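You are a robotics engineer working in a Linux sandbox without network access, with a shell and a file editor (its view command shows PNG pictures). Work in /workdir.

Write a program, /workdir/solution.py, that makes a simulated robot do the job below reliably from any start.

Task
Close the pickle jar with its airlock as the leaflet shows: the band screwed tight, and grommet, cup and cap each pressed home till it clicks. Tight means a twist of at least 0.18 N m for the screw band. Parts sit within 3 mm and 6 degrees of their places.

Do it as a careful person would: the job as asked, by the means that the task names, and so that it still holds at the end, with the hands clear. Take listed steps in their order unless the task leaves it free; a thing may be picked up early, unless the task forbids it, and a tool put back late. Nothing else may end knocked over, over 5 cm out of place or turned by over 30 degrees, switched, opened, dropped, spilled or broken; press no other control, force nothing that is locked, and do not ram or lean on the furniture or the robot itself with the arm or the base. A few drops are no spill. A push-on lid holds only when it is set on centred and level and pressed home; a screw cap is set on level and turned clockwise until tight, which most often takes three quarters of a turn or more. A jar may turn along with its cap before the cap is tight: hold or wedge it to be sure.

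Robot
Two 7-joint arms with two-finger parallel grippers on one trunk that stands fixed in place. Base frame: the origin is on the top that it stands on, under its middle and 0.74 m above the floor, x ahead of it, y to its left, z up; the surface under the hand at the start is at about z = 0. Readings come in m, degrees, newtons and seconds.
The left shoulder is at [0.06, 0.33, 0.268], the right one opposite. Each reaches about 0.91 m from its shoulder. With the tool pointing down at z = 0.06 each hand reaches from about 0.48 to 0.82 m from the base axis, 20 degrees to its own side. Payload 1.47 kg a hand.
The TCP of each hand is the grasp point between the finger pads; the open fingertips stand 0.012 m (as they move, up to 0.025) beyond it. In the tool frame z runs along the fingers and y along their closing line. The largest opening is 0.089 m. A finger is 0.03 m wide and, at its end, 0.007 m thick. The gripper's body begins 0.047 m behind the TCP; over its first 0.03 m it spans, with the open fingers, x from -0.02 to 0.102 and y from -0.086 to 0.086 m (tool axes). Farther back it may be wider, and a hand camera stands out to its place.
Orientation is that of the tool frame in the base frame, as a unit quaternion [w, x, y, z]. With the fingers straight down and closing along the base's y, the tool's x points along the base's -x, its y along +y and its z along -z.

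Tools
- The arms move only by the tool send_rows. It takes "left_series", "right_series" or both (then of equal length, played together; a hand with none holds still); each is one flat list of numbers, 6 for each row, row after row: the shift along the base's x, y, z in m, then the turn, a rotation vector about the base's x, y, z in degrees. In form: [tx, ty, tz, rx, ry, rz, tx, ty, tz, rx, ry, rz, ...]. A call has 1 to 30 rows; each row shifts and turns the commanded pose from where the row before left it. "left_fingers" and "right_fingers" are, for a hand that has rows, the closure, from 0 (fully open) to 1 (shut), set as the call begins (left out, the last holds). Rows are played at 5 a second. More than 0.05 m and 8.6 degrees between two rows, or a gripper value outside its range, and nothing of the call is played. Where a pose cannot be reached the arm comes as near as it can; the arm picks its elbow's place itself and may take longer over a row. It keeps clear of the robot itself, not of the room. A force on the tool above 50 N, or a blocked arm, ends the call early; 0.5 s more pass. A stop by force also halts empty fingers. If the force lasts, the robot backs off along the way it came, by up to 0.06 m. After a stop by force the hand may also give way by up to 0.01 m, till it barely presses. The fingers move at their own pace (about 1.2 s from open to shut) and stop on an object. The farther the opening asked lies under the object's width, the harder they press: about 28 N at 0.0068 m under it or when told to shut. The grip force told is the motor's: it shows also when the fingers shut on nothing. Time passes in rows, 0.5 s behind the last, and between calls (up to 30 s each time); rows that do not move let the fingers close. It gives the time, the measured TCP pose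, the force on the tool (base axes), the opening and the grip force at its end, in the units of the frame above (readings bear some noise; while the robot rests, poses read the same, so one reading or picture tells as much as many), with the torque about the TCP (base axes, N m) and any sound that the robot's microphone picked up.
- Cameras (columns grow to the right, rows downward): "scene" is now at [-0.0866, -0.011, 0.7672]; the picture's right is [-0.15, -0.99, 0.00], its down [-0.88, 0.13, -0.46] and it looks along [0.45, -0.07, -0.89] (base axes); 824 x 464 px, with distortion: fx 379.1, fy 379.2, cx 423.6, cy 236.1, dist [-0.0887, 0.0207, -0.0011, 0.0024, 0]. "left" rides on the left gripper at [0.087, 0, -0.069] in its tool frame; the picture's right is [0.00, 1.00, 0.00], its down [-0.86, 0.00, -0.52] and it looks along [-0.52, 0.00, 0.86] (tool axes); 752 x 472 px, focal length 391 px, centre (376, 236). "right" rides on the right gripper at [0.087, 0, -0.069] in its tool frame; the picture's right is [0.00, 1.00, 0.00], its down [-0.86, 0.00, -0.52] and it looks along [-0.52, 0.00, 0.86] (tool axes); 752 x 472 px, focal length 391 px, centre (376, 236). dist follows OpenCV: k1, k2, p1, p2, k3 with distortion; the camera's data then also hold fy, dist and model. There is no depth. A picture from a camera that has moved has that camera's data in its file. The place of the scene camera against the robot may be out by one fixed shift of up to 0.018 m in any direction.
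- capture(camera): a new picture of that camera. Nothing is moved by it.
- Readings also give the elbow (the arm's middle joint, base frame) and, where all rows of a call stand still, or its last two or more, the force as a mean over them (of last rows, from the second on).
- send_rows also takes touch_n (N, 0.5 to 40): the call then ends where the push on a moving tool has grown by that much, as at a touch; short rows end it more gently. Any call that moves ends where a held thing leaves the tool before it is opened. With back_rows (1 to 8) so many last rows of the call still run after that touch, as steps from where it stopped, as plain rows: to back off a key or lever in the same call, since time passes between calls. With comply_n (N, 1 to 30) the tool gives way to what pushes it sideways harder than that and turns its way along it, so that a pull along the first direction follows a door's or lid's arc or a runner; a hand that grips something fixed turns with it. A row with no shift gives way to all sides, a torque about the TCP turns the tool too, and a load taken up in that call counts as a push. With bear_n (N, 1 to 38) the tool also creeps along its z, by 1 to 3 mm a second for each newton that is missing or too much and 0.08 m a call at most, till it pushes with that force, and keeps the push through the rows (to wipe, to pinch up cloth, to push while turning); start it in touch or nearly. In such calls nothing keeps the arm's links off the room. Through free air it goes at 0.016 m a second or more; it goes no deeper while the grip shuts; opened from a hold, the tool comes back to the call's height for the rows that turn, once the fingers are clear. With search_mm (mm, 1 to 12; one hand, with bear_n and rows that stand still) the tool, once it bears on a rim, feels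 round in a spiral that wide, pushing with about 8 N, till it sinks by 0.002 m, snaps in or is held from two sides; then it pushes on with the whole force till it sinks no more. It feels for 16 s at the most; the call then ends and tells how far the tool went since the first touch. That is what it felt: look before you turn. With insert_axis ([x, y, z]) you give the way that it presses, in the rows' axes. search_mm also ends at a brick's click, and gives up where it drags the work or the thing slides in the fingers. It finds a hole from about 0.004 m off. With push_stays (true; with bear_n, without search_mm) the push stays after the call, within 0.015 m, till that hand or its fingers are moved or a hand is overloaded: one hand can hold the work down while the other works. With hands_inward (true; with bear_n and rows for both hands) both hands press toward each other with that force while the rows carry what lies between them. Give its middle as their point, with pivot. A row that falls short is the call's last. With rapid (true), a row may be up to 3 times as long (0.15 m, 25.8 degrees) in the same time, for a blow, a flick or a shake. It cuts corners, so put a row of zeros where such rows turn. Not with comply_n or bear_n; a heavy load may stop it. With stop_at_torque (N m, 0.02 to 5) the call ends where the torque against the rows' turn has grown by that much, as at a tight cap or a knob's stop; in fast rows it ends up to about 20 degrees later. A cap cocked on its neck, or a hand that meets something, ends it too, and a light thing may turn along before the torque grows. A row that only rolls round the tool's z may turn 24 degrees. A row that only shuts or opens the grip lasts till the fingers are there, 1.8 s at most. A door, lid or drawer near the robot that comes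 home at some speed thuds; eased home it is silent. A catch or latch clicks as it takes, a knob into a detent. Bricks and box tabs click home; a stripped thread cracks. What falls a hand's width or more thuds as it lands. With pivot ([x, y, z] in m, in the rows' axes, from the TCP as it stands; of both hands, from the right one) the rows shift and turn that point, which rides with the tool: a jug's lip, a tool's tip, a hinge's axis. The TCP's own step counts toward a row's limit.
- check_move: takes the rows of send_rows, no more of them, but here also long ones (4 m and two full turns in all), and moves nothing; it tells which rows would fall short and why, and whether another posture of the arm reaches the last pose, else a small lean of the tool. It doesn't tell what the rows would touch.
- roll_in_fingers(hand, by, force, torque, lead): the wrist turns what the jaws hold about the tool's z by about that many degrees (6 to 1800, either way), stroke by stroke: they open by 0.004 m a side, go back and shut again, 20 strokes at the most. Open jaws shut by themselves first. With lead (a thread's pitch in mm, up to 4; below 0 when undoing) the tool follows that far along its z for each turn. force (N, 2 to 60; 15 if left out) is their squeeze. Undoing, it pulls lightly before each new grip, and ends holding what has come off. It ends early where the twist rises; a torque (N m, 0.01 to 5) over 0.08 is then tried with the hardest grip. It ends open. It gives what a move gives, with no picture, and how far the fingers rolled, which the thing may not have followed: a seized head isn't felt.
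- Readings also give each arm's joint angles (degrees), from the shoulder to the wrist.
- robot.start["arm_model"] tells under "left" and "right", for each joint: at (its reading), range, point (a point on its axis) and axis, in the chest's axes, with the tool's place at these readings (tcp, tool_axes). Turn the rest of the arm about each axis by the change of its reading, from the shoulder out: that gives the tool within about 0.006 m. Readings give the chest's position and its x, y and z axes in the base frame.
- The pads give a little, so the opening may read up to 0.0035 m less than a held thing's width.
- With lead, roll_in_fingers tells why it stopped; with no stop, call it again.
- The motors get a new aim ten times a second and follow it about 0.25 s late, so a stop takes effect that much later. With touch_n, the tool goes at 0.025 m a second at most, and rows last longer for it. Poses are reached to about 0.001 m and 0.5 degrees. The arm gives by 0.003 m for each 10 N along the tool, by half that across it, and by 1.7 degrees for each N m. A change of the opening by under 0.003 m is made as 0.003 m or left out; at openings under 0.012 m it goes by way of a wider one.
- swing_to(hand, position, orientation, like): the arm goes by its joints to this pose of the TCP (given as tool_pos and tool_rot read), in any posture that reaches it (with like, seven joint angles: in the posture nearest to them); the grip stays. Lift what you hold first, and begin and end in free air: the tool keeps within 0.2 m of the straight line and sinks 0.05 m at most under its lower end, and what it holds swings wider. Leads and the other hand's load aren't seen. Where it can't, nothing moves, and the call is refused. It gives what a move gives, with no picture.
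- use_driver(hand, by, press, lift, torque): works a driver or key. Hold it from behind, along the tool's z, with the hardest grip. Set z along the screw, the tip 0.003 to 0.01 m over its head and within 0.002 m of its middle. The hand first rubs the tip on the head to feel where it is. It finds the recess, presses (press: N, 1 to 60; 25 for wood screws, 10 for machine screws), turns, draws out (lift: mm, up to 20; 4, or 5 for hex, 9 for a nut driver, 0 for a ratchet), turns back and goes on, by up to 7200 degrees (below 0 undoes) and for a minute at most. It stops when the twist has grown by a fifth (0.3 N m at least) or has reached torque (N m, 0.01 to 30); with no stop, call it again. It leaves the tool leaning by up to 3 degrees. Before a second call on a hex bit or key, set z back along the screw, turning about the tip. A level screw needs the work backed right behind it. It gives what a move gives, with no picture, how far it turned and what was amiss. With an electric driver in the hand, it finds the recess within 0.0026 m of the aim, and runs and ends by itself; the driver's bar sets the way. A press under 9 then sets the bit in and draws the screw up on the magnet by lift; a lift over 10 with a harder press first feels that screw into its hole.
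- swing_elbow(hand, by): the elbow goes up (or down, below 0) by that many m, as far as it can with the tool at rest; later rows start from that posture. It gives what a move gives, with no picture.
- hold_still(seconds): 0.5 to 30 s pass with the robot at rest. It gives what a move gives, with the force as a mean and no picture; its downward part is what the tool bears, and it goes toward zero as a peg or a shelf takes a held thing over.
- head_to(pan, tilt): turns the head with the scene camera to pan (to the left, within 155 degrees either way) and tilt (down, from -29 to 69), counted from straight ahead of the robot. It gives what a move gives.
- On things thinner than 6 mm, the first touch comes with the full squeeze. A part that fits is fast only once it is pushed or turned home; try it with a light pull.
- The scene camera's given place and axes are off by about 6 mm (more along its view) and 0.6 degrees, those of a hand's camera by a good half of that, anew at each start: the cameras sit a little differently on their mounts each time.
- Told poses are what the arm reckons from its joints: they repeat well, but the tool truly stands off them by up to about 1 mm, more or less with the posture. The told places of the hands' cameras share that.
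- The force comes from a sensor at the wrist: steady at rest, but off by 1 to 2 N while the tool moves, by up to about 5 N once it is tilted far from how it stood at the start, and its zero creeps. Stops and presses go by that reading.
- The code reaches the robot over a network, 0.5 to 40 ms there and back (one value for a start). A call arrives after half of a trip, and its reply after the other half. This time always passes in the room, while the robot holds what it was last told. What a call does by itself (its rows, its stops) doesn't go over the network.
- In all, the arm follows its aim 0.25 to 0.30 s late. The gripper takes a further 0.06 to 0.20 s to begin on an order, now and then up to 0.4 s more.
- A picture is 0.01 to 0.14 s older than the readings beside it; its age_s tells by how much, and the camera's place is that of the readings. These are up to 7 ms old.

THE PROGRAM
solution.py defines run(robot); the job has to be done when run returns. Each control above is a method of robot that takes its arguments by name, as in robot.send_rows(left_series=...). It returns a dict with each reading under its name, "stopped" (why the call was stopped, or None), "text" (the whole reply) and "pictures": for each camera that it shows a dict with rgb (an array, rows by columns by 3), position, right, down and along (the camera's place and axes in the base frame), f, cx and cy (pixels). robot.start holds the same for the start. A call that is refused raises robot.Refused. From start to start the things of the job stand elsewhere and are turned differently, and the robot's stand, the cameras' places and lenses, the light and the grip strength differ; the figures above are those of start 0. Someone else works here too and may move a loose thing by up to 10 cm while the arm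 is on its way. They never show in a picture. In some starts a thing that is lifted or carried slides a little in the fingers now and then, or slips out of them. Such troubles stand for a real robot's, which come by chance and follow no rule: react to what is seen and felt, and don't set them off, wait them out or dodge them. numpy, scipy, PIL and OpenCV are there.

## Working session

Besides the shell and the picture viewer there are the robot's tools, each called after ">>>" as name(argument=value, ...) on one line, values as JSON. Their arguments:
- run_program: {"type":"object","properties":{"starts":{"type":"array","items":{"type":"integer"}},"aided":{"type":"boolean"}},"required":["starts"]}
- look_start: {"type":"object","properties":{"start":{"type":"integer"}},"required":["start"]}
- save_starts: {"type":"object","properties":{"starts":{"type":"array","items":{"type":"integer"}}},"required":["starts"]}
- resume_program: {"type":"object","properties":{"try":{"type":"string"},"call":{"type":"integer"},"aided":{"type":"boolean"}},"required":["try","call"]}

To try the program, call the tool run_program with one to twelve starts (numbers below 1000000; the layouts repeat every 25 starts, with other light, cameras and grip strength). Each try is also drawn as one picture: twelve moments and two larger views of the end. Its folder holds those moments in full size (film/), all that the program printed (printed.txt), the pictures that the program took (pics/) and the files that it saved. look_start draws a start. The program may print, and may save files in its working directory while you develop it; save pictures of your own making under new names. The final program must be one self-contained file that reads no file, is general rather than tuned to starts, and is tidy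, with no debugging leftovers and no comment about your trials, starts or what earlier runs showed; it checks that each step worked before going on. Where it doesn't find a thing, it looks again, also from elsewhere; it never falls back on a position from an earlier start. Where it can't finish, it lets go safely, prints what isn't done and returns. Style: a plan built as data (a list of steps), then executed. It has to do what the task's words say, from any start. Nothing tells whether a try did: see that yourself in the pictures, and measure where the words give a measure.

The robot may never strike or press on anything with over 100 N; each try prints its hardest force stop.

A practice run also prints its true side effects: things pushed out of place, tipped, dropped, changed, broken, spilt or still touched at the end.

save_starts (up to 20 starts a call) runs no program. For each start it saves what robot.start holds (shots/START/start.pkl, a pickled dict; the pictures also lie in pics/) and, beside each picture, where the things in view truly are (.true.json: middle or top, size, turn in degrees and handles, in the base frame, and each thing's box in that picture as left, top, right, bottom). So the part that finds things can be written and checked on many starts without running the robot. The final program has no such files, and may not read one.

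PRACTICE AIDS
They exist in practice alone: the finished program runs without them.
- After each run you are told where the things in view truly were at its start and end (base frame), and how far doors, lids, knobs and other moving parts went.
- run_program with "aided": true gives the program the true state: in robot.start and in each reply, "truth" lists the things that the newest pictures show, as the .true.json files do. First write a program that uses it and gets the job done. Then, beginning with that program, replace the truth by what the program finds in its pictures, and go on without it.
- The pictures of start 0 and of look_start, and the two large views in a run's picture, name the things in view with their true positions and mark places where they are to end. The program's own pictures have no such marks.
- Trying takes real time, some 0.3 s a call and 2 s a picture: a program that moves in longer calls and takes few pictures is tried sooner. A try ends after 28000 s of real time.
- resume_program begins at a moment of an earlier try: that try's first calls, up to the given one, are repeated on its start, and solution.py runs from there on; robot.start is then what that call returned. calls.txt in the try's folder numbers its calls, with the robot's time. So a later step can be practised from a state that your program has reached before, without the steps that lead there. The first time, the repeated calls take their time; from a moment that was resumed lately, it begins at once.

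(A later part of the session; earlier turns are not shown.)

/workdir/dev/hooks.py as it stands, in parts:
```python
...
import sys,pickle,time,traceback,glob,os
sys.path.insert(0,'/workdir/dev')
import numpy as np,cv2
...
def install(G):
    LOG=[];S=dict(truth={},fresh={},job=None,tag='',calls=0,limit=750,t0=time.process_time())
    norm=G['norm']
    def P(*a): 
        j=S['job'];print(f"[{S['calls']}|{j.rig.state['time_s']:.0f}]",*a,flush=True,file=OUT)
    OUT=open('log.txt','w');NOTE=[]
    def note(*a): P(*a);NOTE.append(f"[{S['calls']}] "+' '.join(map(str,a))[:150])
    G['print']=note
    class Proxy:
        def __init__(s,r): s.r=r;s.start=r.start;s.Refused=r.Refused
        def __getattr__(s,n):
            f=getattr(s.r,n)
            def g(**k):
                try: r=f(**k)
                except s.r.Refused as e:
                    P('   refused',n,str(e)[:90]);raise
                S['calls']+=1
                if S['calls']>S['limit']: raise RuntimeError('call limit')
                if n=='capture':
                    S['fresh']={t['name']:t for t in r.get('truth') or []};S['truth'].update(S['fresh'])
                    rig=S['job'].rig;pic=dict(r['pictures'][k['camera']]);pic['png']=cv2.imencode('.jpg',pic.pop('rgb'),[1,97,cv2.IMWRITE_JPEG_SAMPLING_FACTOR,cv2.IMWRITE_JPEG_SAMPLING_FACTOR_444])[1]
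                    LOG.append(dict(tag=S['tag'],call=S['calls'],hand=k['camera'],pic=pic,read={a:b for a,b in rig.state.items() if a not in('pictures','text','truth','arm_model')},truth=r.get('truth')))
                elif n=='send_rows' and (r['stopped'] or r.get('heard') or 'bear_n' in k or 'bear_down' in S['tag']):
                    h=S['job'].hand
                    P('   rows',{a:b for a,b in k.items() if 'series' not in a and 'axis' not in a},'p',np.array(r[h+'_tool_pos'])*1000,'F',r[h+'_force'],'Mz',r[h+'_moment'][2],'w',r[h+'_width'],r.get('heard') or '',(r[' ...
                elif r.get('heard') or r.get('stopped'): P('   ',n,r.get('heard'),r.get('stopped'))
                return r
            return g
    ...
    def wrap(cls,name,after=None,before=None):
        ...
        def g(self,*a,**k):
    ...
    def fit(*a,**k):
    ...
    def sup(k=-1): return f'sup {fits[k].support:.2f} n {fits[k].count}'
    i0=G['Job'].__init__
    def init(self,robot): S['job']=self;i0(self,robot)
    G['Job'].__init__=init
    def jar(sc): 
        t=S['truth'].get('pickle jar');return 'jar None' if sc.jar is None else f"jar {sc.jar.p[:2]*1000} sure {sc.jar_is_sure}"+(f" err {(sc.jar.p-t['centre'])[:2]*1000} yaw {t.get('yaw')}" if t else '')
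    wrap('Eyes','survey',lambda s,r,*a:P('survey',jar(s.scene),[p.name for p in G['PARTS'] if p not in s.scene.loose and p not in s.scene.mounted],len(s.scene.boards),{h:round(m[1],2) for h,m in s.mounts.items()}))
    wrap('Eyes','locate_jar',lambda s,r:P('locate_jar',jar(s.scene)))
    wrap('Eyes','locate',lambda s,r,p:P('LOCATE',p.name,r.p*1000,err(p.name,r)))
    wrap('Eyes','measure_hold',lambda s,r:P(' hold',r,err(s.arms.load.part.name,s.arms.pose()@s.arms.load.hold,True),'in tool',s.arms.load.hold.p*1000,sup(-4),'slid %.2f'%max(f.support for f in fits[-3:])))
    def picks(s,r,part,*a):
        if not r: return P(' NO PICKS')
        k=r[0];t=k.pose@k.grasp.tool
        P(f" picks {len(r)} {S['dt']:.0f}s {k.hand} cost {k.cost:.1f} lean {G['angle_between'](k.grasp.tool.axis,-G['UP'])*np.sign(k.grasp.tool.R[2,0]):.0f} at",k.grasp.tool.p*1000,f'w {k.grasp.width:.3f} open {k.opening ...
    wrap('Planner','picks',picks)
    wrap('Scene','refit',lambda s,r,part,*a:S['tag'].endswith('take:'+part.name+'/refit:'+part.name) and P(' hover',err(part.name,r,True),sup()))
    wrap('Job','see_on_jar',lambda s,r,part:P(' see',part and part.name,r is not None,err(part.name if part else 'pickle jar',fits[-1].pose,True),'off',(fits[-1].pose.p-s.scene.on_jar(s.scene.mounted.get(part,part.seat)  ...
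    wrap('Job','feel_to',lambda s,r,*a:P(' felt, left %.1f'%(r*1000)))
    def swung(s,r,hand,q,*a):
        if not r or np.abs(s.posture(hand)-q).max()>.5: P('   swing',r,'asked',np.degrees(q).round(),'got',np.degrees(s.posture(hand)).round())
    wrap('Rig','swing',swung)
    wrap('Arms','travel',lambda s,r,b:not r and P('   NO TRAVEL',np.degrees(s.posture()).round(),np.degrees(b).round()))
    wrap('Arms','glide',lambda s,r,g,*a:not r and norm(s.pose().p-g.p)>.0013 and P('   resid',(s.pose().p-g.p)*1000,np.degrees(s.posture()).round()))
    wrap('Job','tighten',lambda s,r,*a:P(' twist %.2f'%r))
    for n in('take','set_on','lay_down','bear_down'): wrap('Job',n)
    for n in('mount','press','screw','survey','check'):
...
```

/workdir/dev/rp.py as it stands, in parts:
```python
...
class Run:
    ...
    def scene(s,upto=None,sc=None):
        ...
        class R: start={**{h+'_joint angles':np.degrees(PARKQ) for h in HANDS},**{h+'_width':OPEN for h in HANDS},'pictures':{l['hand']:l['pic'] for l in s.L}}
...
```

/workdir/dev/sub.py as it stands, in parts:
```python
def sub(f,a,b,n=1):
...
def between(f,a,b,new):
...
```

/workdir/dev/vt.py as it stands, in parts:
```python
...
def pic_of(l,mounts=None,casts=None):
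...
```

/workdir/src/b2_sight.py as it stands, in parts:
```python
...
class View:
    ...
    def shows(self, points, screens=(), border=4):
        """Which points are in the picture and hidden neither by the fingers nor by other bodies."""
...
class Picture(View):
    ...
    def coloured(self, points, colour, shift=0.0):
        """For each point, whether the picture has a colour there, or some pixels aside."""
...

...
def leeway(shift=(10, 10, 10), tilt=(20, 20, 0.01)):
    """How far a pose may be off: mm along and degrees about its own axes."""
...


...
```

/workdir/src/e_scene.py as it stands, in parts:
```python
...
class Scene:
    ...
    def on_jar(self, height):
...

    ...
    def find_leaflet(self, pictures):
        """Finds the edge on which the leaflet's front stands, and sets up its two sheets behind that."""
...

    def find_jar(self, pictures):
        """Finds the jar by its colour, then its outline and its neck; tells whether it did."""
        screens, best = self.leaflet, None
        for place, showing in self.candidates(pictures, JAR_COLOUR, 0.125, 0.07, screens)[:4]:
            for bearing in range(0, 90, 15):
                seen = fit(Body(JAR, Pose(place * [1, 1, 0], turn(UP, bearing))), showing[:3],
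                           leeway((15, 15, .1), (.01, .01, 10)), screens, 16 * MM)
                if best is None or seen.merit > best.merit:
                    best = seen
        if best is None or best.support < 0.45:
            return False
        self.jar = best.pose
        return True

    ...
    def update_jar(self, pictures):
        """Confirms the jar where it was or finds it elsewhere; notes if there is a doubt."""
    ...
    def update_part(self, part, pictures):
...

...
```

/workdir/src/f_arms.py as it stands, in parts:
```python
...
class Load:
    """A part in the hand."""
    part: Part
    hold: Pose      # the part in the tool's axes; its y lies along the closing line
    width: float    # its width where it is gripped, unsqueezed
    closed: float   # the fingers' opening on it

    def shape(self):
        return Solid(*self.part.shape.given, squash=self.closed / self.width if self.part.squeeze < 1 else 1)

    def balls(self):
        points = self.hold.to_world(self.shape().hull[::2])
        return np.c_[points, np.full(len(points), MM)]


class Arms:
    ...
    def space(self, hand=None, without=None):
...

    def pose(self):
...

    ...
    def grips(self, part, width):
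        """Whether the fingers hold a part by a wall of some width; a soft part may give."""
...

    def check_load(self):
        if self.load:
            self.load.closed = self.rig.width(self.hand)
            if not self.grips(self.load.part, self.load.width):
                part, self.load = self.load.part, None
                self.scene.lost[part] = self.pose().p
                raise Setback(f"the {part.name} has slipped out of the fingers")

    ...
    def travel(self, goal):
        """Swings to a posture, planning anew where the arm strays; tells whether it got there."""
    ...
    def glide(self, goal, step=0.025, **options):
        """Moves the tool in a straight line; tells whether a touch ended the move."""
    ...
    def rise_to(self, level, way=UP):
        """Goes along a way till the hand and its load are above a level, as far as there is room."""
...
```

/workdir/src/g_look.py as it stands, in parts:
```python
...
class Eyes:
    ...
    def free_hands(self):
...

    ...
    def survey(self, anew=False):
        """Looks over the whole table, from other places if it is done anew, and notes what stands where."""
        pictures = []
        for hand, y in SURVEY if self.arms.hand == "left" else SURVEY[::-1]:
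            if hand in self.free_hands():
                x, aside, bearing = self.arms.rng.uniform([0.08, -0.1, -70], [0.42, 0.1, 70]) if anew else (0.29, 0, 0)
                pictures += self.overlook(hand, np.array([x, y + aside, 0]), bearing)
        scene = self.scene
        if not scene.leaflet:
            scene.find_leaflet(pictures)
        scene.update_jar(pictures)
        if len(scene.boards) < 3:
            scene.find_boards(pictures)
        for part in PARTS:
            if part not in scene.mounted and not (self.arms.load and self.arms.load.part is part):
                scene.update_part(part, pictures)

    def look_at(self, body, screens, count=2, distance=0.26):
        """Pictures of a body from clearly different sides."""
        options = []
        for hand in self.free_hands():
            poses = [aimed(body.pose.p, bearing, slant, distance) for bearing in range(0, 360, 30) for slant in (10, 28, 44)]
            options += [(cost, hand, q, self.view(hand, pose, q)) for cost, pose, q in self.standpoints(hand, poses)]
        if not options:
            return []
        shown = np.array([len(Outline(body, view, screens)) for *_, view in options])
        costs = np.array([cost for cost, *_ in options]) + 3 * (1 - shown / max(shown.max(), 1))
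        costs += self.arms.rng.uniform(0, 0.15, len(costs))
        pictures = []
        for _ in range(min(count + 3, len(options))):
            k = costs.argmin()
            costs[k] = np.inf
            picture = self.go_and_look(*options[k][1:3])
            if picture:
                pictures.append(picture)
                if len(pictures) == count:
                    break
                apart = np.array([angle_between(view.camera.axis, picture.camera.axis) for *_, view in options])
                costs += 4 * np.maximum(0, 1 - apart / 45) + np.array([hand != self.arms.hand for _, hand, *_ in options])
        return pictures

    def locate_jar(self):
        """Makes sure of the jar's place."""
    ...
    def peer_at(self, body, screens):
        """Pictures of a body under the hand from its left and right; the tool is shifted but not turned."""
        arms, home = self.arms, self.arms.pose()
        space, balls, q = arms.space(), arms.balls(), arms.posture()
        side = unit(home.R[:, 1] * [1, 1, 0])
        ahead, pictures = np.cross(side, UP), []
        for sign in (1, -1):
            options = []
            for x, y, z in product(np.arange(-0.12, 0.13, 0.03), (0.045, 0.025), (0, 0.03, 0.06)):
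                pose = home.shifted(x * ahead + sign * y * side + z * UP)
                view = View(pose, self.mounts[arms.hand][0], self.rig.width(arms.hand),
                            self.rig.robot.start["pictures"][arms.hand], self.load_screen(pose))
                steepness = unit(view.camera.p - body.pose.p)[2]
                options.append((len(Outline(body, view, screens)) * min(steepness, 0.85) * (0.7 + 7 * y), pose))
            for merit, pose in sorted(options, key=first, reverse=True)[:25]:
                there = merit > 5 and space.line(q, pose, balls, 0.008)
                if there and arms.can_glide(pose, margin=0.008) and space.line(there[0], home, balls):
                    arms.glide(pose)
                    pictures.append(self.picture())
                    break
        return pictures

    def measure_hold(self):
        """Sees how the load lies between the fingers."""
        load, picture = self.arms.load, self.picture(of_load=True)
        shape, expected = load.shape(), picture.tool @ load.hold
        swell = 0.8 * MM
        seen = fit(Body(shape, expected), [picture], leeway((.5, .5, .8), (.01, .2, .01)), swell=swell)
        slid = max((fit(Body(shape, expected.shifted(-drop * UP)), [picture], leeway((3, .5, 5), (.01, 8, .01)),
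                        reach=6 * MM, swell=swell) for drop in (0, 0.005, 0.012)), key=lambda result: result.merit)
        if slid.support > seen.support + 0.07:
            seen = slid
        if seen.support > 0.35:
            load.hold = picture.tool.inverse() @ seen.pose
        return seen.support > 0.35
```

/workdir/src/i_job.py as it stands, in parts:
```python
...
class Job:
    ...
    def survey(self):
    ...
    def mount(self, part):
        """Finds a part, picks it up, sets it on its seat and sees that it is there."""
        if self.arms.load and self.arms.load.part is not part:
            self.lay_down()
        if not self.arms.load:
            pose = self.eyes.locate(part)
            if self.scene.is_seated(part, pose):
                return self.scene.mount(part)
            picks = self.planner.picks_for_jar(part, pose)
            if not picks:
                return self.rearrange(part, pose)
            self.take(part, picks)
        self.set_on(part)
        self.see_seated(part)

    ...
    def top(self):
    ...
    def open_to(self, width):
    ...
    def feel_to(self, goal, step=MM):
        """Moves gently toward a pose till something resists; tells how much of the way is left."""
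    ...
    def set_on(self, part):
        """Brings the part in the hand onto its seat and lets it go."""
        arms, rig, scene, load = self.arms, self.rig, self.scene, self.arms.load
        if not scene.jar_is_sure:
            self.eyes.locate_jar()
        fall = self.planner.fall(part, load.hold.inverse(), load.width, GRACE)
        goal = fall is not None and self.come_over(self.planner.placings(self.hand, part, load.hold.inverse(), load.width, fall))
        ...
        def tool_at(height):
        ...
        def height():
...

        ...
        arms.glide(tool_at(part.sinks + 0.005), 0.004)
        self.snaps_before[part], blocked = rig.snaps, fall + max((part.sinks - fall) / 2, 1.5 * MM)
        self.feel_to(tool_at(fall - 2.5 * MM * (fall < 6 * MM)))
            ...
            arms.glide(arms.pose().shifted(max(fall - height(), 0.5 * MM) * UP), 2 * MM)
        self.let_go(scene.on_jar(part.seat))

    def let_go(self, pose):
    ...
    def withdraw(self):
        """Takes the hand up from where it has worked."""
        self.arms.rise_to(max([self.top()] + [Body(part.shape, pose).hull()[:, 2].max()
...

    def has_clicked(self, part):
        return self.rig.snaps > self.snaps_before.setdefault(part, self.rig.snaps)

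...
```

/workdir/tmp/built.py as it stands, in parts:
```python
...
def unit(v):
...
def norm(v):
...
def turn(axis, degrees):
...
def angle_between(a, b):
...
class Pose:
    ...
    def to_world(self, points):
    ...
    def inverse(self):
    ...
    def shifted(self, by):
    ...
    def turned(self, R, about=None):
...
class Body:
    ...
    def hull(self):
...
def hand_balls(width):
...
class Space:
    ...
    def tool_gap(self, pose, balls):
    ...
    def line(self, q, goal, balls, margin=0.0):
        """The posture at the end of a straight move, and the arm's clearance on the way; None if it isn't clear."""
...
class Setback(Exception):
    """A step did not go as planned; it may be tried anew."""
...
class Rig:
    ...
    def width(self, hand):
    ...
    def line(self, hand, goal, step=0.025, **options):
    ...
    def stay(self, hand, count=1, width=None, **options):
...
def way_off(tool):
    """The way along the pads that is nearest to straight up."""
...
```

```bash
cd /workdir && cat > /tmp/e1.py <<'E'
import sys;sys.path.insert(0,'/workdir/dev')
from sub import *
between('src/g_look.py','    def measure_hold(self):',None,'''    def measure_hold(self):
        """Sees how the load lies between the fingers; it may have slid down or swung about their closing line."""
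        load, picture = self.arms.load, self.picture(of_load=True)
        shape, expected = load.shape(), picture.tool @ load.hold
        slack = leeway((1.2, .5, 6) if expected.tilt < 35 else (3, .5, 3), (.01, 8, .01))
        steady = fit(Body(shape, expected), [picture], leeway((.5, .5, .8), (.01, .2, .01)), swell=0.8 * MM)
        slid = [fit(Body(shape, expected.turned(turn(expected.R[:, 1], swing))), [picture], slack, reach=9 * MM, swell=0.8 * MM)
                for swing in (0, -14, 14, -28, 28)]
        seen = max([steady] + slid, key=lambda result: result.support - 0.04 * (result is not steady)
                   - 0.006 * angle_between(result.pose.axis, expected.axis) - 10 * norm(result.pose.p - expected.p))
        if seen.support > 0.35:
            load.hold = picture.tool.inverse() @ seen.pose
        return seen.support > 0.35
''')
sub('src/f_arms.py','''        if self.load:
            self.load.closed = self.rig.width(self.hand)
''','''        """Raises a setback if the load is gone; fingers that lose their hold for a moment may take it up again."""
        if self.load:
            if not self.grips(self.load.part, self.load.width):
                self.rig.stay(self.hand, 5)
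            self.load.closed = self.rig.width(self.hand)
''')
sub('src/f_arms.py','''    closed: float   # the fingers' opening on it
''','''    closed: float   # the fingers' opening on it
    tries: int = 0  # how often it has been brought to its seat in this hold
''')
sub('src/g_look.py','''        """Pictures of a body from clearly different sides."""
        options = []
        for hand in self.free_hands():
''','''        """Pictures of a body from clearly different sides."""
        options = []
        for hand in hands or self.free_hands():
''')
sub('src/g_look.py','count=2, distance=0.26):','count=2, distance=0.26, hands=()):')
sub('src/g_look.py','''        """Pictures of a body under the hand from its left and right; the tool is shifted but not turned."""''',
'''        """Pictures of a body under the hand from its left and right, if may be without turning the tool."""''')
sub('src/g_look.py','''(0, 0.03, 0.06)):''','''(0, 0.03, 0.06, 0.12)):''')
sub('src/g_look.py','''* min(steepness, 0.85) * (0.7 + 7 * y), pose))''','''* np.clip(steepness, 0.25, 0.85) * (0.7 + 7 * y), pose))''')
sub('src/g_look.py','''                    pictures.append(self.picture())
                    break
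        return pictures
''','''                    pictures.append(self.picture())
                    break
        if not pictures:
            pictures = self.look_at(body, screens, hands=[arms.hand])
            if not arms.travel(q):
                raise Setback("the hand finds no way back over the jar")
        return pictures
''')
sub('src/g_look.py','''        if not scene.leaflet:
            scene.find_leaflet(pictures)
        scene.update_jar(pictures)
        if len(scene.boards) < 3:
''','''        if not (anew and scene.leaflet):
            scene.find_leaflet(pictures)
        scene.update_jar(pictures)
        if not (anew and scene.boards):
''')
sub('src/g_look.py','''                scene.update_jar(pictures)
                if scene.update_part(part, pictures) and''','''                scene.update_jar(pictures)
                if attempt == 0 and scene.has_been_rearranged(pictures):
                    self.survey()
                    continue
                if scene.update_part(part, pictures) and''')
sub('src/e_scene.py','''    def find_jar(self, pictures):''','''    def has_been_rearranged(self, pictures):
        """Whether the pictures show that a board or the leaflet is no longer where it was."""
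        screens = self.screens()
        for board in self.boards:
            if board.shape is BOARD:
                seen = fit(board, pictures, leeway((2, 2, .1), (.01, .01, .5)), [s for s in screens if s is not board])
                if seen.count > 100 and (seen.support < 0.3 or norm(seen.pose.p - board.pose.p) > 4 * MM):
                    return True
        for sheet in self.leaflet[:1]:
            foot = sheet.pose.to_world(np.outer(np.linspace(-0.8, 0.8, 30), EY * sheet.shape.half) - UP * sheet.shape.half)
            before, behind = (foot * [1, 1, 0] + way * unit(sheet.pose.R[:, 0] * [1, 1, 0]) for way in (-0.02, 0.02))
            steps = np.concatenate([(1 * picture.coloured(behind, PAPER_COLOUR) - picture.coloured(before, PAPER_COLOUR))[
                picture.shows(before, screens) & picture.shows(behind, screens[2:])] for picture in pictures] + [[]])
            return len(steps) > 15 and steps.mean() < 0.2
        return False

    def find_jar(self, pictures):''')
sub('src/i_job.py','''        if self.arms.load and self.arms.load.part is not part:
''','''        if self.arms.load and (self.arms.load.part is not part or self.arms.load.tries >= 2):
''')
sub('src/i_job.py','''        if not scene.jar_is_sure:
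            self.eyes.locate_jar()
        fall =''','''        load.tries += scene.jar_is_sure
        if not scene.jar_is_sure:
            self.eyes.locate_jar()
        fall =''')
between('src/i_job.py','''        self.snaps_before[part], blocked =''','''        self.let_go(scene.on_jar(part.seat))''','''        self.snaps_before[part], in_reach = rig.snaps, fall < 6 * MM
        if self.feel_to(tool_at(fall - 6.5 * MM * in_reach)) < MM and in_reach:
            scene.jar_is_sure = False
            raise Setback(f"the {part.name} met no seat")
        blocked = fall + max((part.sinks - fall) / 2, 1.5 * MM)
        if height() > min(blocked, fall + 3 * MM):
            rig.stay(self.hand, 5, bear_n=8, search_mm=3, insert_axis=[0, 0, -1])
            arms.check_load()
            if height() > blocked:
                raise Setback(f"the {part.name} does not go down on its seat")
            arms.glide(arms.pose().shifted(max(fall - height(), 0.5 * MM) * UP), 2 * MM)
''')
between('src/i_job.py','''        """Takes the hand up from where it has worked."""''','''    def has_clicked''','''        """Takes the hand up from where it has worked; empty fingers then open, out of the camera's way."""
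        arms = self.arms
        tops = [Body(part.shape, pose).hull()[:, 2].max() for part, pose in self.scene.loose.items()]
        arms.rise_to(max([self.top()] + tops) + 0.02, way_off(arms.pose()))
        if not arms.load and self.rig.width(self.hand) < 0.02 and arms.space().tool_gap(arms.pose(), hand_balls(0.05)) > 0.01:
            self.open_to(0.05)

''')
sub('dev/hooks.py',"truth=r.get('truth')))","truth=r.get('truth'),state=snapshot()))")
sub('dev/hooks.py',"    class Proxy:","""    def snapshot():
        j=S['job'];sc=j.scene;f=lambda p:p and (p.p,p.R);ld=j.arms.load
        return dict(jar=f(sc.jar),leaf=[(b.shape.half*2,*f(b.pose)) for b in sc.leaflet],boards=[(b.shape is G['BOARD'],*f(b.pose)) for b in sc.boards],loose={p.name:f(v) for p,v in sc.loose.items()},
            mounted={p.name:h for p,h in sc.mounted.items()},M={h:f(m[0]) for h,m in j.eyes.mounts.items()},casts=dict(j.eyes.casts),load=ld and (ld.part.name,f(ld.hold),ld.width,ld.closed))
    class Proxy:""")
sub('dev/hooks.py',"sup(-4),'slid %.2f'%max(f.support for f in fits[-3:])","sup(-6),'slid %.2f'%max(f.support for f in fits[-5:])")
sub('dev/hooks.py',"    wrap('Job','feel_to'","    wrap('Scene','has_been_rearranged',lambda s,r,*a:r and note('REARRANGED'))\n    wrap('Job','feel_to'")
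sub('dev/hooks.py',"limit=750","limit=1000")
E
python /tmp/e1.py; grep -h "felt, left" runs/035_*/log.txt | wc -l; cd dev; cat > t11.py <<'E'
from rp import *
import glob,itertools
for run in [g.split('/')[-1] for g in sorted(glob.glob('/workdir/runs/03[35]_*'))][int(sys.argv[1])::2]:
    r=Run(run);out=[]
    for tag,ls in itertools.groupby(r.L,lambda l:l['tag']):
        ls=list(ls);m=[p for p in PARTS if tag.endswith('/locate:'+p.name)]
        if m:
            sc=r.scene(m[0]);P=[pic_of(l,r.M,r.casts) for l in ls[:3]];a=sc.has_been_rearranged(P)
            sc.leaflet=[Body(b.shape,b.pose.shifted(np.array([-.04,0,0]))) for b in sc.leaflet];b=sc.has_been_rearranged(P)
            out.append(m[0].name[:3]+('!' if a else '')+('L' if b else ''))
    print(run[4:],' '.join(out),flush=True)
E
(OMP_NUM_THREADS=1 python t11.py 0 & OMP_NUM_THREADS=1 python t11.py 1; wait) | cut -c1-150
```

```text
228
start0 guaL seaL lidL ban gro cup bel cap
start1 gua sea lid ban gro cupL bel cap
start3 gua sea lid ban groL cupL belL capL
start4 guaL seaL lid ban groL cupL bel cap
start10 gua sea lid ban groL groL groL cupL bel capL
start11 guaL seaL seaL seaL seaL seaL seaL seaL
start12 guaL sea lid ban groL cupL bel cap
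start13 guaL sea lid ban ban gro cupL belL cap
start15 guaL sea lidL banL groL cupL belL cap capL
start14 guaL seaL lid ban gro gro gro gro gro gro gro cup gro gro cupL
start5 guaL sea lid ban groL cupL bel cap cap cap
start16 guaL seaL lid banL groL groL cupL
start7 guaL seaL guaL seaL lid ban groL cup bel cap
start6 guaL sea lid ban groL cupL belL belL cap
start9 guaL seaL lid ban gro cupL belL cap
start8 gua sea seaL lid ban!L groL cup bel cap
```

```bash
cd /workdir; sed -n 4,22p runs/035_start7/log.txt | cut -c1-150; sed -n '/== mount bell/,/== mount cap/p' runs/035_start6/log.txt | grep -E "LOCATE|picks|PICKS" | cut -c1-150
```

```text
[23|50] == mount guard cpu 11
[27|57] LOCATE guard [213.8 -15.4   3.6] err [ -0.2  -0.4 -17.4] tilt 180/0
[27|57]  NO PICKS
[27|57]  NO PICKS
[31|63] LOCATE seal [197.8  67.9  13.9] err [-0.2 -0.1 -0.1] tilt 0/0
[31|63]  picks 48 1s right cost 1.0 lean 0 at [ 0.   0.  24.1] w 0.048 open 0.066 q [ 49.  -6.  22. 132.   3.  53.  69.]
[35|71]  hover err [-0.   0.  -0.2] tilt 0/0 sup 0.86 n 229
[37|78]  felt, left 0.8
[40|82]  hold True err [-0.5  0.3 -0.8] tilt 0/0 in tool [-0.9 -0.1 24.3] sup 0.54 n 241 slid 0.54
[43|91]  felt, left 0.3
[45|95] == mount guard cpu 18
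[51|103] LOCATE guard [213.9 -15.4  20.6] err [-0.1 -0.4 -0.4] tilt 0/0
[51|103]  picks 38 1s right cost 0.6 lean 0 at [ 0.   0.  24.4] w 0.012 open 0.030 q [  64.  -20.   -0.  145.   -0.   55. -131.]
[55|111]  hover err [ 0.5 -0.5 -0.4] tilt 0/0 sup 0.61 n 156
[57|118]  felt, left 0.6
[60|121]  hold True err [0.9 0.5 0.4] tilt 0/0 in tool [-0.2 -0.1 23.6] sup 0.59 n 176 slid 0.60
[66|127]  see None True err [ 0.  -0.5 57.7] tilt 0/0 off [ 0.  -0.  -0.6] sup 0.85 n 726 tower sup 0.84 n 726
[68|128]  hold True err [ 0.3 -0.5  0.3] tilt 0/0 in tool [-0.4 -0.  23.6] sup 0.53 n 175 slid 0.57
[70|133]  felt, left 0.8
[300|488] LOCATE bell [ 214.  -220.8   10.3] err [-0.  -0.8  0.3] tilt 90/88
[300|488]  NO PICKS
[300|488]  picks 10 3s left cost 8.8 lean -90 at [-22.4  -0.    2.1] w 0.021 open 0.039 q [ 84.  22.  -3. 107. -18.  49.  -0.]
[333|582] LOCATE bell [375.1 129.   10.4] err [ 0.1 -0.   0.4] tilt 90/88
[333|582]  picks 17 10s left cost 5.0 lean 90 at [22.4  0.  15.1] w 0.021 open 0.039 q [ 31. -16.  -0. 144.  -0.  52. 128.]
```

>>> run_program(starts=[17,18,19,20,21,22,23,24,2,11,14,16], aided=true)

```text
start 17: the program ran to its end; ended at 775 s after 442 calls; force stops 0; side effects: none; picture: runs/036_start17/film.png
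truly, at the start (base frame, m): pickle jar middle [0.302, -0.162, 0.07], turned -91.0 degrees; pickle guard middle [0.283, -0.054, 0.017], turned 73.0 degrees; rubber seal middle [0.232, 0.065, 0.014], turned -90.0 degrees; airlock lid middle [0.232, 0.145, 0.019], turned -90.0 degrees; floating bell middle [0.232, -0.44, 0.026], turned -90.0 degrees; screw band middle [0.232, 0.227, 0.019], turned -90.0 degrees; rubber grommet middle [0.286, -0.405, 0.009], turned 13.0 degrees; airlock cup middle [0.27, -0.275, 0.029], turned -137.0 degrees; vented cap middle [0.297, -0.549, 0.007], turned -165.0 degrees; airlock leaflet middle [0.558, -0.164, 0.133], turned -102.0 degrees; lid board middle [0.232, 0.105, 0.005], turned -90.0 degrees
truly, at the end (base frame, m): pickle jar middle [0.303, -0.162, 0.07], turned -91.0 degrees; airlock lid middle [0.303, -0.162, 0.148], turned -135.0 degrees; screw band middle [0.303, -0.162, 0.139], turned 49.0 degrees; rubber grommet middle [0.303, -0.162, 0.158], turned 80.0 degrees; airlock cup middle [0.303, -0.162, 0.18], turned 43.0 degrees; vented cap middle [0.303, -0.162, 0.211], turned -99.0 degrees
[76] Setback while trying to set the seal on: the fingers missed the seal
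[218] The band is tight at 0.38 N m.
[370] Setback while trying to set the cap on: the cap has slipped out of the fingers
[442] The jar is closed with its airlock.

start 18: the program ran to its end; ended at 1046 s after 506 calls; force stops 0; side effects: none; picture: runs/036_start18/film.png
truly, at the start (base frame, m): pickle jar middle [0.243, -0.153, 0.07], turned -81.0 degrees; pickle guard middle [0.227, -0.047, 0.021], turned 15.0 degrees; rubber seal middle [0.248, 0.064, 0.014], turned -89.0 degrees; airlock lid middle [0.247, 0.144, 0.019], turned -89.0 degrees; floating bell middle [0.17, -0.338, 0.01], turned -85.0 degrees; screw band middle [0.246, 0.226, 0.019], turned -89.0 degrees; rubber grommet middle [0.226, -0.341, 0.019], turned 101.0 degrees; airlock cup middle [0.312, -0.339, 0.019], turned -174.0 degrees; airlock leaflet middle [0.516, -0.035, 0.133], turned -92.0 degrees; lid board middle [0.247, 0.104, 0.005], turned -89.0 degrees; airlock board middle [0.232, -0.405, 0.012], turned -90.0 degrees
truly, at the end (base frame, m): pickle jar middle [0.242, -0.153, 0.07], turned -83.0 degrees; rubber seal middle [0.242, -0.154, 0.139], turned -116.0 degrees; airlock lid middle [0.242, -0.154, 0.148], turned -112.0 degrees; floating bell middle [0.383, -0.342, 0.01], turned -116.0 degrees; screw band middle [0.242, -0.153, 0.139], turned 47.0 degrees; airlock cup middle [0.242, -0.154, 0.18], turned -52.0 degrees; vented cap middle [0.24, -0.56, 0.017], turned 139.0 degrees
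[181] The band is tight at 0.43 N m.
[371] Setback while trying to set the bell on: the bell does not go down on its seat
[384] Setback while trying to set the bell on: the bell does not go down on its seat
[452] Setback while trying to set the bell on: the bell does not go down on its seat
[465] Setback while trying to set the bell on: the bell does not go down on its seat
[504] Not done: set the bell on; set the cap on; press the cap home; look the airlock over

start 19: the program ran to its end; ended at 662 s after 394 calls; force stops 0; side effects: none; picture: runs/036_start19/film.png
truly, at the start (base frame, m): pickle jar middle [0.284, -0.137, 0.07], turned -76.0 degrees; pickle guard middle [0.15, -0.013, 0.021], turned -115.0 degrees; rubber seal middle [0.232, 0.007, 0.011], turned 140.0 degrees; airlock lid middle [0.182, 0.145, 0.019], turned -90.0 degrees; floating bell middle [0.182, -0.44, 0.026], turned -90.0 degrees; screw band middle [0.182, 0.227, 0.019], turned -90.0 degrees; rubber grommet middle [0.23, -0.28, 0.01], turned -24.0 degrees; airlock cup middle [0.26, -0.348, 0.019], turned 132.0 degrees; vented cap middle [0.25, -0.547, 0.007], turned -148.0 degrees; airlock leaflet middle [0.482, -0.214, 0.133], turned -90.0 degrees; filter jug middle [0.854, -0.01, 0.235], turned 0.0 degrees
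truly, at the end (base frame, m): pickle jar middle [0.285, -0.137, 0.07], turned -75.0 degrees; airlock lid middle [0.285, -0.137, 0.148], turned -139.0 degrees; screw band middle [0.285, -0.137, 0.139], turned 17.0 degrees; airlock cup middle [0.285, -0.137, 0.18], turned 16.0 degrees; vented cap middle [0.285, -0.137, 0.211], turned -73.0 degrees
[193] The band is tight at 0.45 N m.
[393] The jar is closed with its airlock.

start 20: the program ran to its end; ended at 624 s after 377 calls; force stops 0; side effects: none; picture: runs/036_start20/film.png
truly, at the start (base frame, m): pickle jar middle [0.276, -0.212, 0.07], turned -98.0 degrees; pickle guard middle [0.207, -0.086, 0.021], turned -133.0 degrees; rubber seal middle [0.281, -0.042, 0.014], turned 180.0 degrees; airlock lid middle [0.239, 0.094, 0.019], turned -89.0 degrees; screw band middle [0.237, 0.176, 0.019], turned -89.0 degrees; airlock cup middle [0.316, -0.394, 0.019], turned 123.0 degrees; vented cap middle [0.265, -0.616, 0.013], turned -176.0 degrees; airlock leaflet middle [0.494, -0.102, 0.133], turned -91.0 degrees; airlock board middle [0.232, -0.455, 0.012], turned -90.0 degrees; lid board middle [0.24, 0.054, 0.005], turned -89.0 degrees
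truly, at the end (base frame, m): pickle jar middle [0.276, -0.212, 0.07], turned -98.0 degrees; airlock lid middle [0.276, -0.212, 0.148], turned -127.0 degrees; screw band middle [0.276, -0.212, 0.139], turned 49.0 degrees; airlock cup middle [0.276, -0.212, 0.18], turned -8.0 degrees; vented cap middle [0.276, -0.212, 0.211], turned -97.0 degrees
[183] The band is tight at 0.39 N m.
[377] The jar is closed with its airlock.

start 21: the program ran to its end; ended at 791 s after 450 calls; force stops 0; side effects: none; picture: runs/036_start21/film.png
truly, at the start (base frame, m): pickle jar middle [0.277, -0.112, 0.07], turned 85.0 degrees; pickle guard middle [0.251, -0.013, 0.018], turned 169.0 degrees; rubber seal middle [0.243, 0.115, 0.014], turned -90.0 degrees; airlock lid middle [0.243, 0.195, 0.019], turned -90.0 degrees; floating bell middle [0.167, -0.187, 0.01], turned 58.0 degrees; screw band middle [0.243, 0.277, 0.019], turned -90.0 degrees; rubber grommet middle [0.237, -0.281, 0.019], turned 113.0 degrees; airlock cup middle [0.284, -0.35, 0.019], turned 178.0 degrees; airlock leaflet middle [0.527, -0.094, 0.133], turned -98.0 degrees; airlock board middle [0.225, -0.352, 0.012], turned -90.0 degrees; lid board middle [0.243, 0.155, 0.005], turned -90.0 degrees
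truly, at the end (base frame, m): pickle jar middle [0.278, -0.112, 0.07], turned 86.0 degrees; pickle guard middle [0.279, -0.112, 0.127], turned 172.0 degrees; airlock lid middle [0.278, -0.112, 0.148], turned -93.0 degrees; screw band middle [0.278, -0.112, 0.139], turned 66.0 degrees; rubber grommet middle [0.278, -0.112, 0.158], turned 152.0 degrees; airlock cup middle [0.278, -0.112, 0.18], turned 85.0 degrees; vented cap middle [0.278, -0.112, 0.211], turned 110.0 degrees
[51] Setback while trying to set the guard on: the guard does not go down on its seat
[203] The band is tight at 0.41 N m.
[226] Setback while trying to set the grommet on: the fingers met something beside the grommet
[450] The jar is closed with its airlock.

start 22: the program ran to its end; ended at 620 s after 376 calls; force stops 0; side effects: none; picture: runs/036_start22/film.png
truly, at the start (base frame, m): pickle jar middle [0.333, -0.143, 0.07], turned 85.0 degrees; pickle guard middle [0.275, -0.034, 0.021], turned -65.0 degrees; rubber seal middle [0.253, 0.057, 0.014], turned -87.0 degrees; airlock lid middle [0.249, 0.136, 0.019], turned -87.0 degrees; screw band middle [0.244, 0.218, 0.019], turned -87.0 degrees; rubber grommet middle [0.314, -0.371, 0.009], turned 1.0 degrees; airlock cup middle [0.244, -0.267, 0.029], turned -46.0 degrees; airlock leaflet middle [0.554, -0.183, 0.133], turned -85.0 degrees; airlock board middle [0.238, -0.396, 0.012], turned -91.0 degrees; lid board middle [0.251, 0.097, 0.005], turned -87.0 degrees
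truly, at the end (base frame, m): pickle jar middle [0.333, -0.143, 0.07], turned 84.0 degrees; rubber seal middle [0.333, -0.143, 0.139], turned -122.0 degrees; airlock lid middle [0.333, -0.143, 0.148], turned -122.0 degrees; screw band middle [0.333, -0.143, 0.139], turned 53.0 degrees; airlock cup middle [0.333, -0.143, 0.18], turned 70.0 degrees; vented cap middle [0.333, -0.143, 0.211], turned -5.0 degrees
[184] The band is tight at 0.40 N m.
[375] The jar is closed with its airlock.

start 23: the program ran to its end; ended at 686 s after 413 calls; force stops 0; side effects: none; picture: runs/036_start23/film.png
truly, at the start (base frame, m): pickle jar middle [0.287, -0.155, 0.07], turned -90.0 degrees; pickle guard middle [0.277, -0.062, 0.017], turned 90.0 degrees; rubber seal middle [0.186, 0.0, 0.011], turned 79.0 degrees; airlock lid middle [0.232, 0.145, 0.019], turned -90.0 degrees; floating bell middle [0.185, -0.234, 0.016], turned -76.0 degrees; screw band middle [0.232, 0.227, 0.019], turned -90.0 degrees; rubber grommet middle [0.336, -0.297, 0.009], turned 113.0 degrees; airlock cup middle [0.203, -0.317, 0.029], turned 141.0 degrees; vented cap middle [0.307, -0.564, 0.007], turned -130.0 degrees; airlock leaflet middle [0.558, -0.134, 0.133], turned -88.0 degrees; airlock board middle [0.232, -0.405, 0.012], turned -90.0 degrees; lid board middle [0.232, 0.105, 0.005], turned -90.0 degrees
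truly, at the end (base frame, m): pickle jar middle [0.287, -0.155, 0.07], turned -88.0 degrees; airlock lid middle [0.288, -0.155, 0.148], turned -133.0 degrees; floating bell middle [0.289, -0.154, 0.194], turned -78.0 degrees; screw band middle [0.287, -0.155, 0.139], turned 54.0 degrees; rubber grommet middle [0.288, -0.155, 0.158], turned 158.0 degrees; airlock cup middle [0.288, -0.155, 0.18], turned -29.0 degrees; vented cap middle [0.288, -0.155, 0.211], turned -53.0 degrees
[196] The band is tight at 0.42 N m.
[413] The jar is closed with its airlock.

start 24: the program ran to its end; ended at 726 s after 432 calls; force stops 0; side effects: none; picture: runs/036_start24/film.png
truly, at the start (base frame, m): pickle jar middle [0.205, -0.217, 0.07], turned -94.0 degrees; pickle guard middle [0.197, -0.105, 0.021], turned 126.0 degrees; rubber seal middle [0.224, 0.017, 0.014], turned -85.0 degrees; airlock lid middle [0.216, 0.097, 0.019], turned -85.0 degrees; floating bell middle [0.234, -0.483, 0.016], turned 139.0 degrees; screw band middle [0.208, 0.179, 0.019], turned -85.0 degrees; rubber grommet middle [0.179, -0.37, 0.019], turned 159.0 degrees; airlock cup middle [0.263, -0.373, 0.019], turned -52.0 degrees; vented cap middle [0.248, -0.578, 0.007], turned 165.0 degrees; airlock leaflet middle [0.509, -0.267, 0.133], turned -75.0 degrees; airlock board middle [0.182, -0.455, 0.012], turned -90.0 degrees; filter jug middle [0.854, -0.06, 0.235], turned 0.0 degrees; lid board middle [0.22, 0.057, 0.005], turned -85.0 degrees
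truly, at the end (base frame, m): pickle jar middle [0.205, -0.217, 0.07], turned -94.0 degrees; airlock lid middle [0.205, -0.217, 0.148], turned -119.0 degrees; floating bell middle [0.206, -0.217, 0.194], turned -134.0 degrees; screw band middle [0.205, -0.217, 0.139], turned 40.0 degrees; rubber grommet middle [0.205, -0.217, 0.158], turned -162.0 degrees; airlock cup middle [0.205, -0.217, 0.18], turned 72.0 degrees; vented cap middle [0.205, -0.217, 0.211], turned 161.0 degrees
[202] The band is tight at 0.47 N m.
[429] The jar is closed with its airlock.

start 2: the program ran to its end; ended at 661 s after 397 calls; force stops 0; side effects: none; picture: runs/036_start2/film.png
truly, at the start (base frame, m): pickle jar middle [0.227, -0.164, 0.07], turned -104.0 degrees; pickle guard middle [0.265, -0.041, 0.021], turned -19.0 degrees; rubber seal middle [0.232, 0.065, 0.014], turned -90.0 degrees; airlock lid middle [0.232, 0.145, 0.019], turned -90.0 degrees; screw band middle [0.232, 0.227, 0.019], turned -90.0 degrees; rubber grommet middle [0.263, -0.267, 0.019], turned 169.0 degrees; airlock cup middle [0.345, -0.246, 0.019], turned -129.0 degrees; vented cap middle [0.317, -0.517, 0.007], turned -167.0 degrees; airlock leaflet middle [0.529, -0.116, 0.133], turned -85.0 degrees; lid board middle [0.232, 0.105, 0.005], turned -90.0 degrees; airlock board middle [0.232, -0.405, 0.012], turned -90.0 degrees
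truly, at the end (base frame, m): pickle jar middle [0.227, -0.163, 0.07], turned -104.0 degrees; pickle guard middle [0.227, -0.163, 0.127], turned -36.0 degrees; airlock lid middle [0.228, -0.163, 0.148], turned -107.0 degrees; screw band middle [0.227, -0.163, 0.139], turned 69.0 degrees; rubber grommet middle [0.228, -0.163, 0.158], turned 174.0 degrees; airlock cup middle [0.228, -0.163, 0.18], turned 97.0 degrees; vented cap middle [0.228, -0.163, 0.211], turned -91.0 degrees
[186] The band is tight at 0.35 N m.
[397] The jar is closed with its airlock.

start 11: the program ran to its end; ended at 686 s after 422 calls; force stops 0; side effects: none; picture: runs/036_start11/film.png
truly, at the start (base frame, m): pickle jar middle [0.232, -0.162, 0.07], turned -171.0 degrees; pickle guard middle [0.186, -0.044, 0.019], turned 23.0 degrees; rubber seal middle [0.28, -0.016, 0.011], turned -54.0 degrees; airlock lid middle [0.232, 0.145, 0.019], turned -90.0 degrees; screw band middle [0.232, 0.227, 0.019], turned -90.0 degrees; rubber grommet middle [0.254, -0.32, 0.019], turned 164.0 degrees; airlock cup middle [0.318, -0.353, 0.019], turned 152.0 degrees; vented cap middle [0.312, -0.456, 0.007], turned 138.0 degrees; airlock leaflet middle [0.542, -0.186, 0.133], turned -99.0 degrees; lid board middle [0.232, 0.105, 0.005], turned -90.0 degrees; airlock board middle [0.232, -0.405, 0.012], turned -90.0 degrees
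truly, at the end (base frame, m): pickle jar middle [0.232, -0.162, 0.07], turned -171.0 degrees; pickle guard middle [0.232, -0.163, 0.127], turned 48.0 degrees; airlock lid middle [0.232, -0.162, 0.148], turned -112.0 degrees; screw band middle [0.232, -0.162, 0.139], turned 57.0 degrees; rubber grommet middle [0.232, -0.162, 0.158], turned -173.0 degrees; airlock cup middle [0.232, -0.162, 0.18], turned -66.0 degrees; vented cap middle [0.232, -0.162, 0.211], turned -159.0 degrees
[205] The band is tight at 0.33 N m.
[422] The jar is closed with its airlock.

start 14: the program ran to its end; ended at 659 s after 349 calls; force stops 0; side effects: none; picture: runs/036_start14/film.png
truly, at the start (base frame, m): pickle jar middle [0.238, -0.165, 0.07], turned 89.0 degrees; pickle guard middle [0.146, -0.04, 0.017], turned 147.0 degrees; rubber seal middle [0.194, 0.077, 0.014], turned -88.0 degrees; airlock lid middle [0.192, 0.157, 0.019], turned -88.0 degrees; screw band middle [0.189, 0.239, 0.019], turned -88.0 degrees; rubber grommet middle [0.301, -0.312, 0.01], turned -42.0 degrees; airlock cup middle [0.281, -0.341, 0.019], turned -22.0 degrees; airlock leaflet middle [0.473, -0.061, 0.133], turned -105.0 degrees; lid board middle [0.193, 0.117, 0.005], turned -88.0 degrees
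truly, at the end (base frame, m): pickle jar middle [0.239, -0.165, 0.07], turned 88.0 degrees; pickle guard middle [0.239, -0.164, 0.127], turned 115.0 degrees; airlock lid middle [0.238, -0.165, 0.148], turned -121.0 degrees; floating bell middle [0.182, -0.44, 0.026], turned -90.0 degrees; screw band middle [0.239, -0.165, 0.139], turned 40.0 degrees; rubber grommet middle [0.301, -0.312, 0.01], turned -41.0 degrees; airlock cup middle [0.348, 0.215, 0.019], turned -31.0 degrees; vented cap middle [0.172, -0.569, 0.015], turned -113.0 degrees
[202] The band is tight at 0.42 N m.
[274] Setback while trying to set the grommet on: no hand can get at the grommet
[283] Setback while trying to set the grommet on: no hand can get at the grommet
[299] Setback while trying to set the grommet on: no hand can get at the grommet
[334] Setback while trying to set the grommet on: no hand can get at the grommet
[343] Setback while trying to set the grommet on: no hand can get at the grommet
[349] Not done: set the grommet on; press the grommet home; set the cup on; press the cup home; set the bell on; set the cap on; press the cap home; look th

start 16: the program ran to its end; ended at 730 s after 433 calls; force stops 0; side effects: none; picture: runs/036_start16/film.png
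truly, at the start (base frame, m): pickle jar middle [0.155, -0.003, 0.07], turned 117.0 degrees; pickle guard middle [0.197, 0.132, 0.021], turned -76.0 degrees; rubber seal middle [0.221, 0.224, 0.014], turned -85.0 degrees; airlock lid middle [0.214, 0.304, 0.019], turned -85.0 degrees; floating bell middle [0.182, -0.29, 0.026], turned -90.0 degrees; screw band middle [0.207, 0.386, 0.019], turned -85.0 degrees; rubber grommet middle [0.268, -0.163, 0.009], turned -22.0 degrees; airlock cup middle [0.202, -0.131, 0.029], turned -69.0 degrees; airlock leaflet middle [0.489, -0.016, 0.133], turned -109.0 degrees; airlock board middle [0.182, -0.255, 0.012], turned -90.0 degrees
truly, at the end (base frame, m): pickle jar middle [0.155, -0.003, 0.07], turned 117.0 degrees; airlock lid middle [0.156, -0.003, 0.148], turned -59.0 degrees; floating bell middle [0.156, -0.001, 0.194], turned -89.0 degrees; screw band middle [0.155, -0.003, 0.139], turned 25.0 degrees; rubber grommet middle [0.156, -0.003, 0.158], turned -56.0 degrees; airlock cup middle [0.156, -0.003, 0.18], turned -78.0 degrees; vented cap middle [0.156, -0.003, 0.211], turned -32.0 degrees
truly, parts that move: vacuum pump knob slides from 0 (shut) to 30 (open) mm: -0 at the start, -0 to -0 on the way, -0 at the end; vacuum jar lid turns from 0 (shut) to 100 (open) degrees: 0 at the start, 0 to 0 on the way, 0 at the end
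[208] The band is tight at 0.48 N m.
[433] The jar is closed with its airlock.
```

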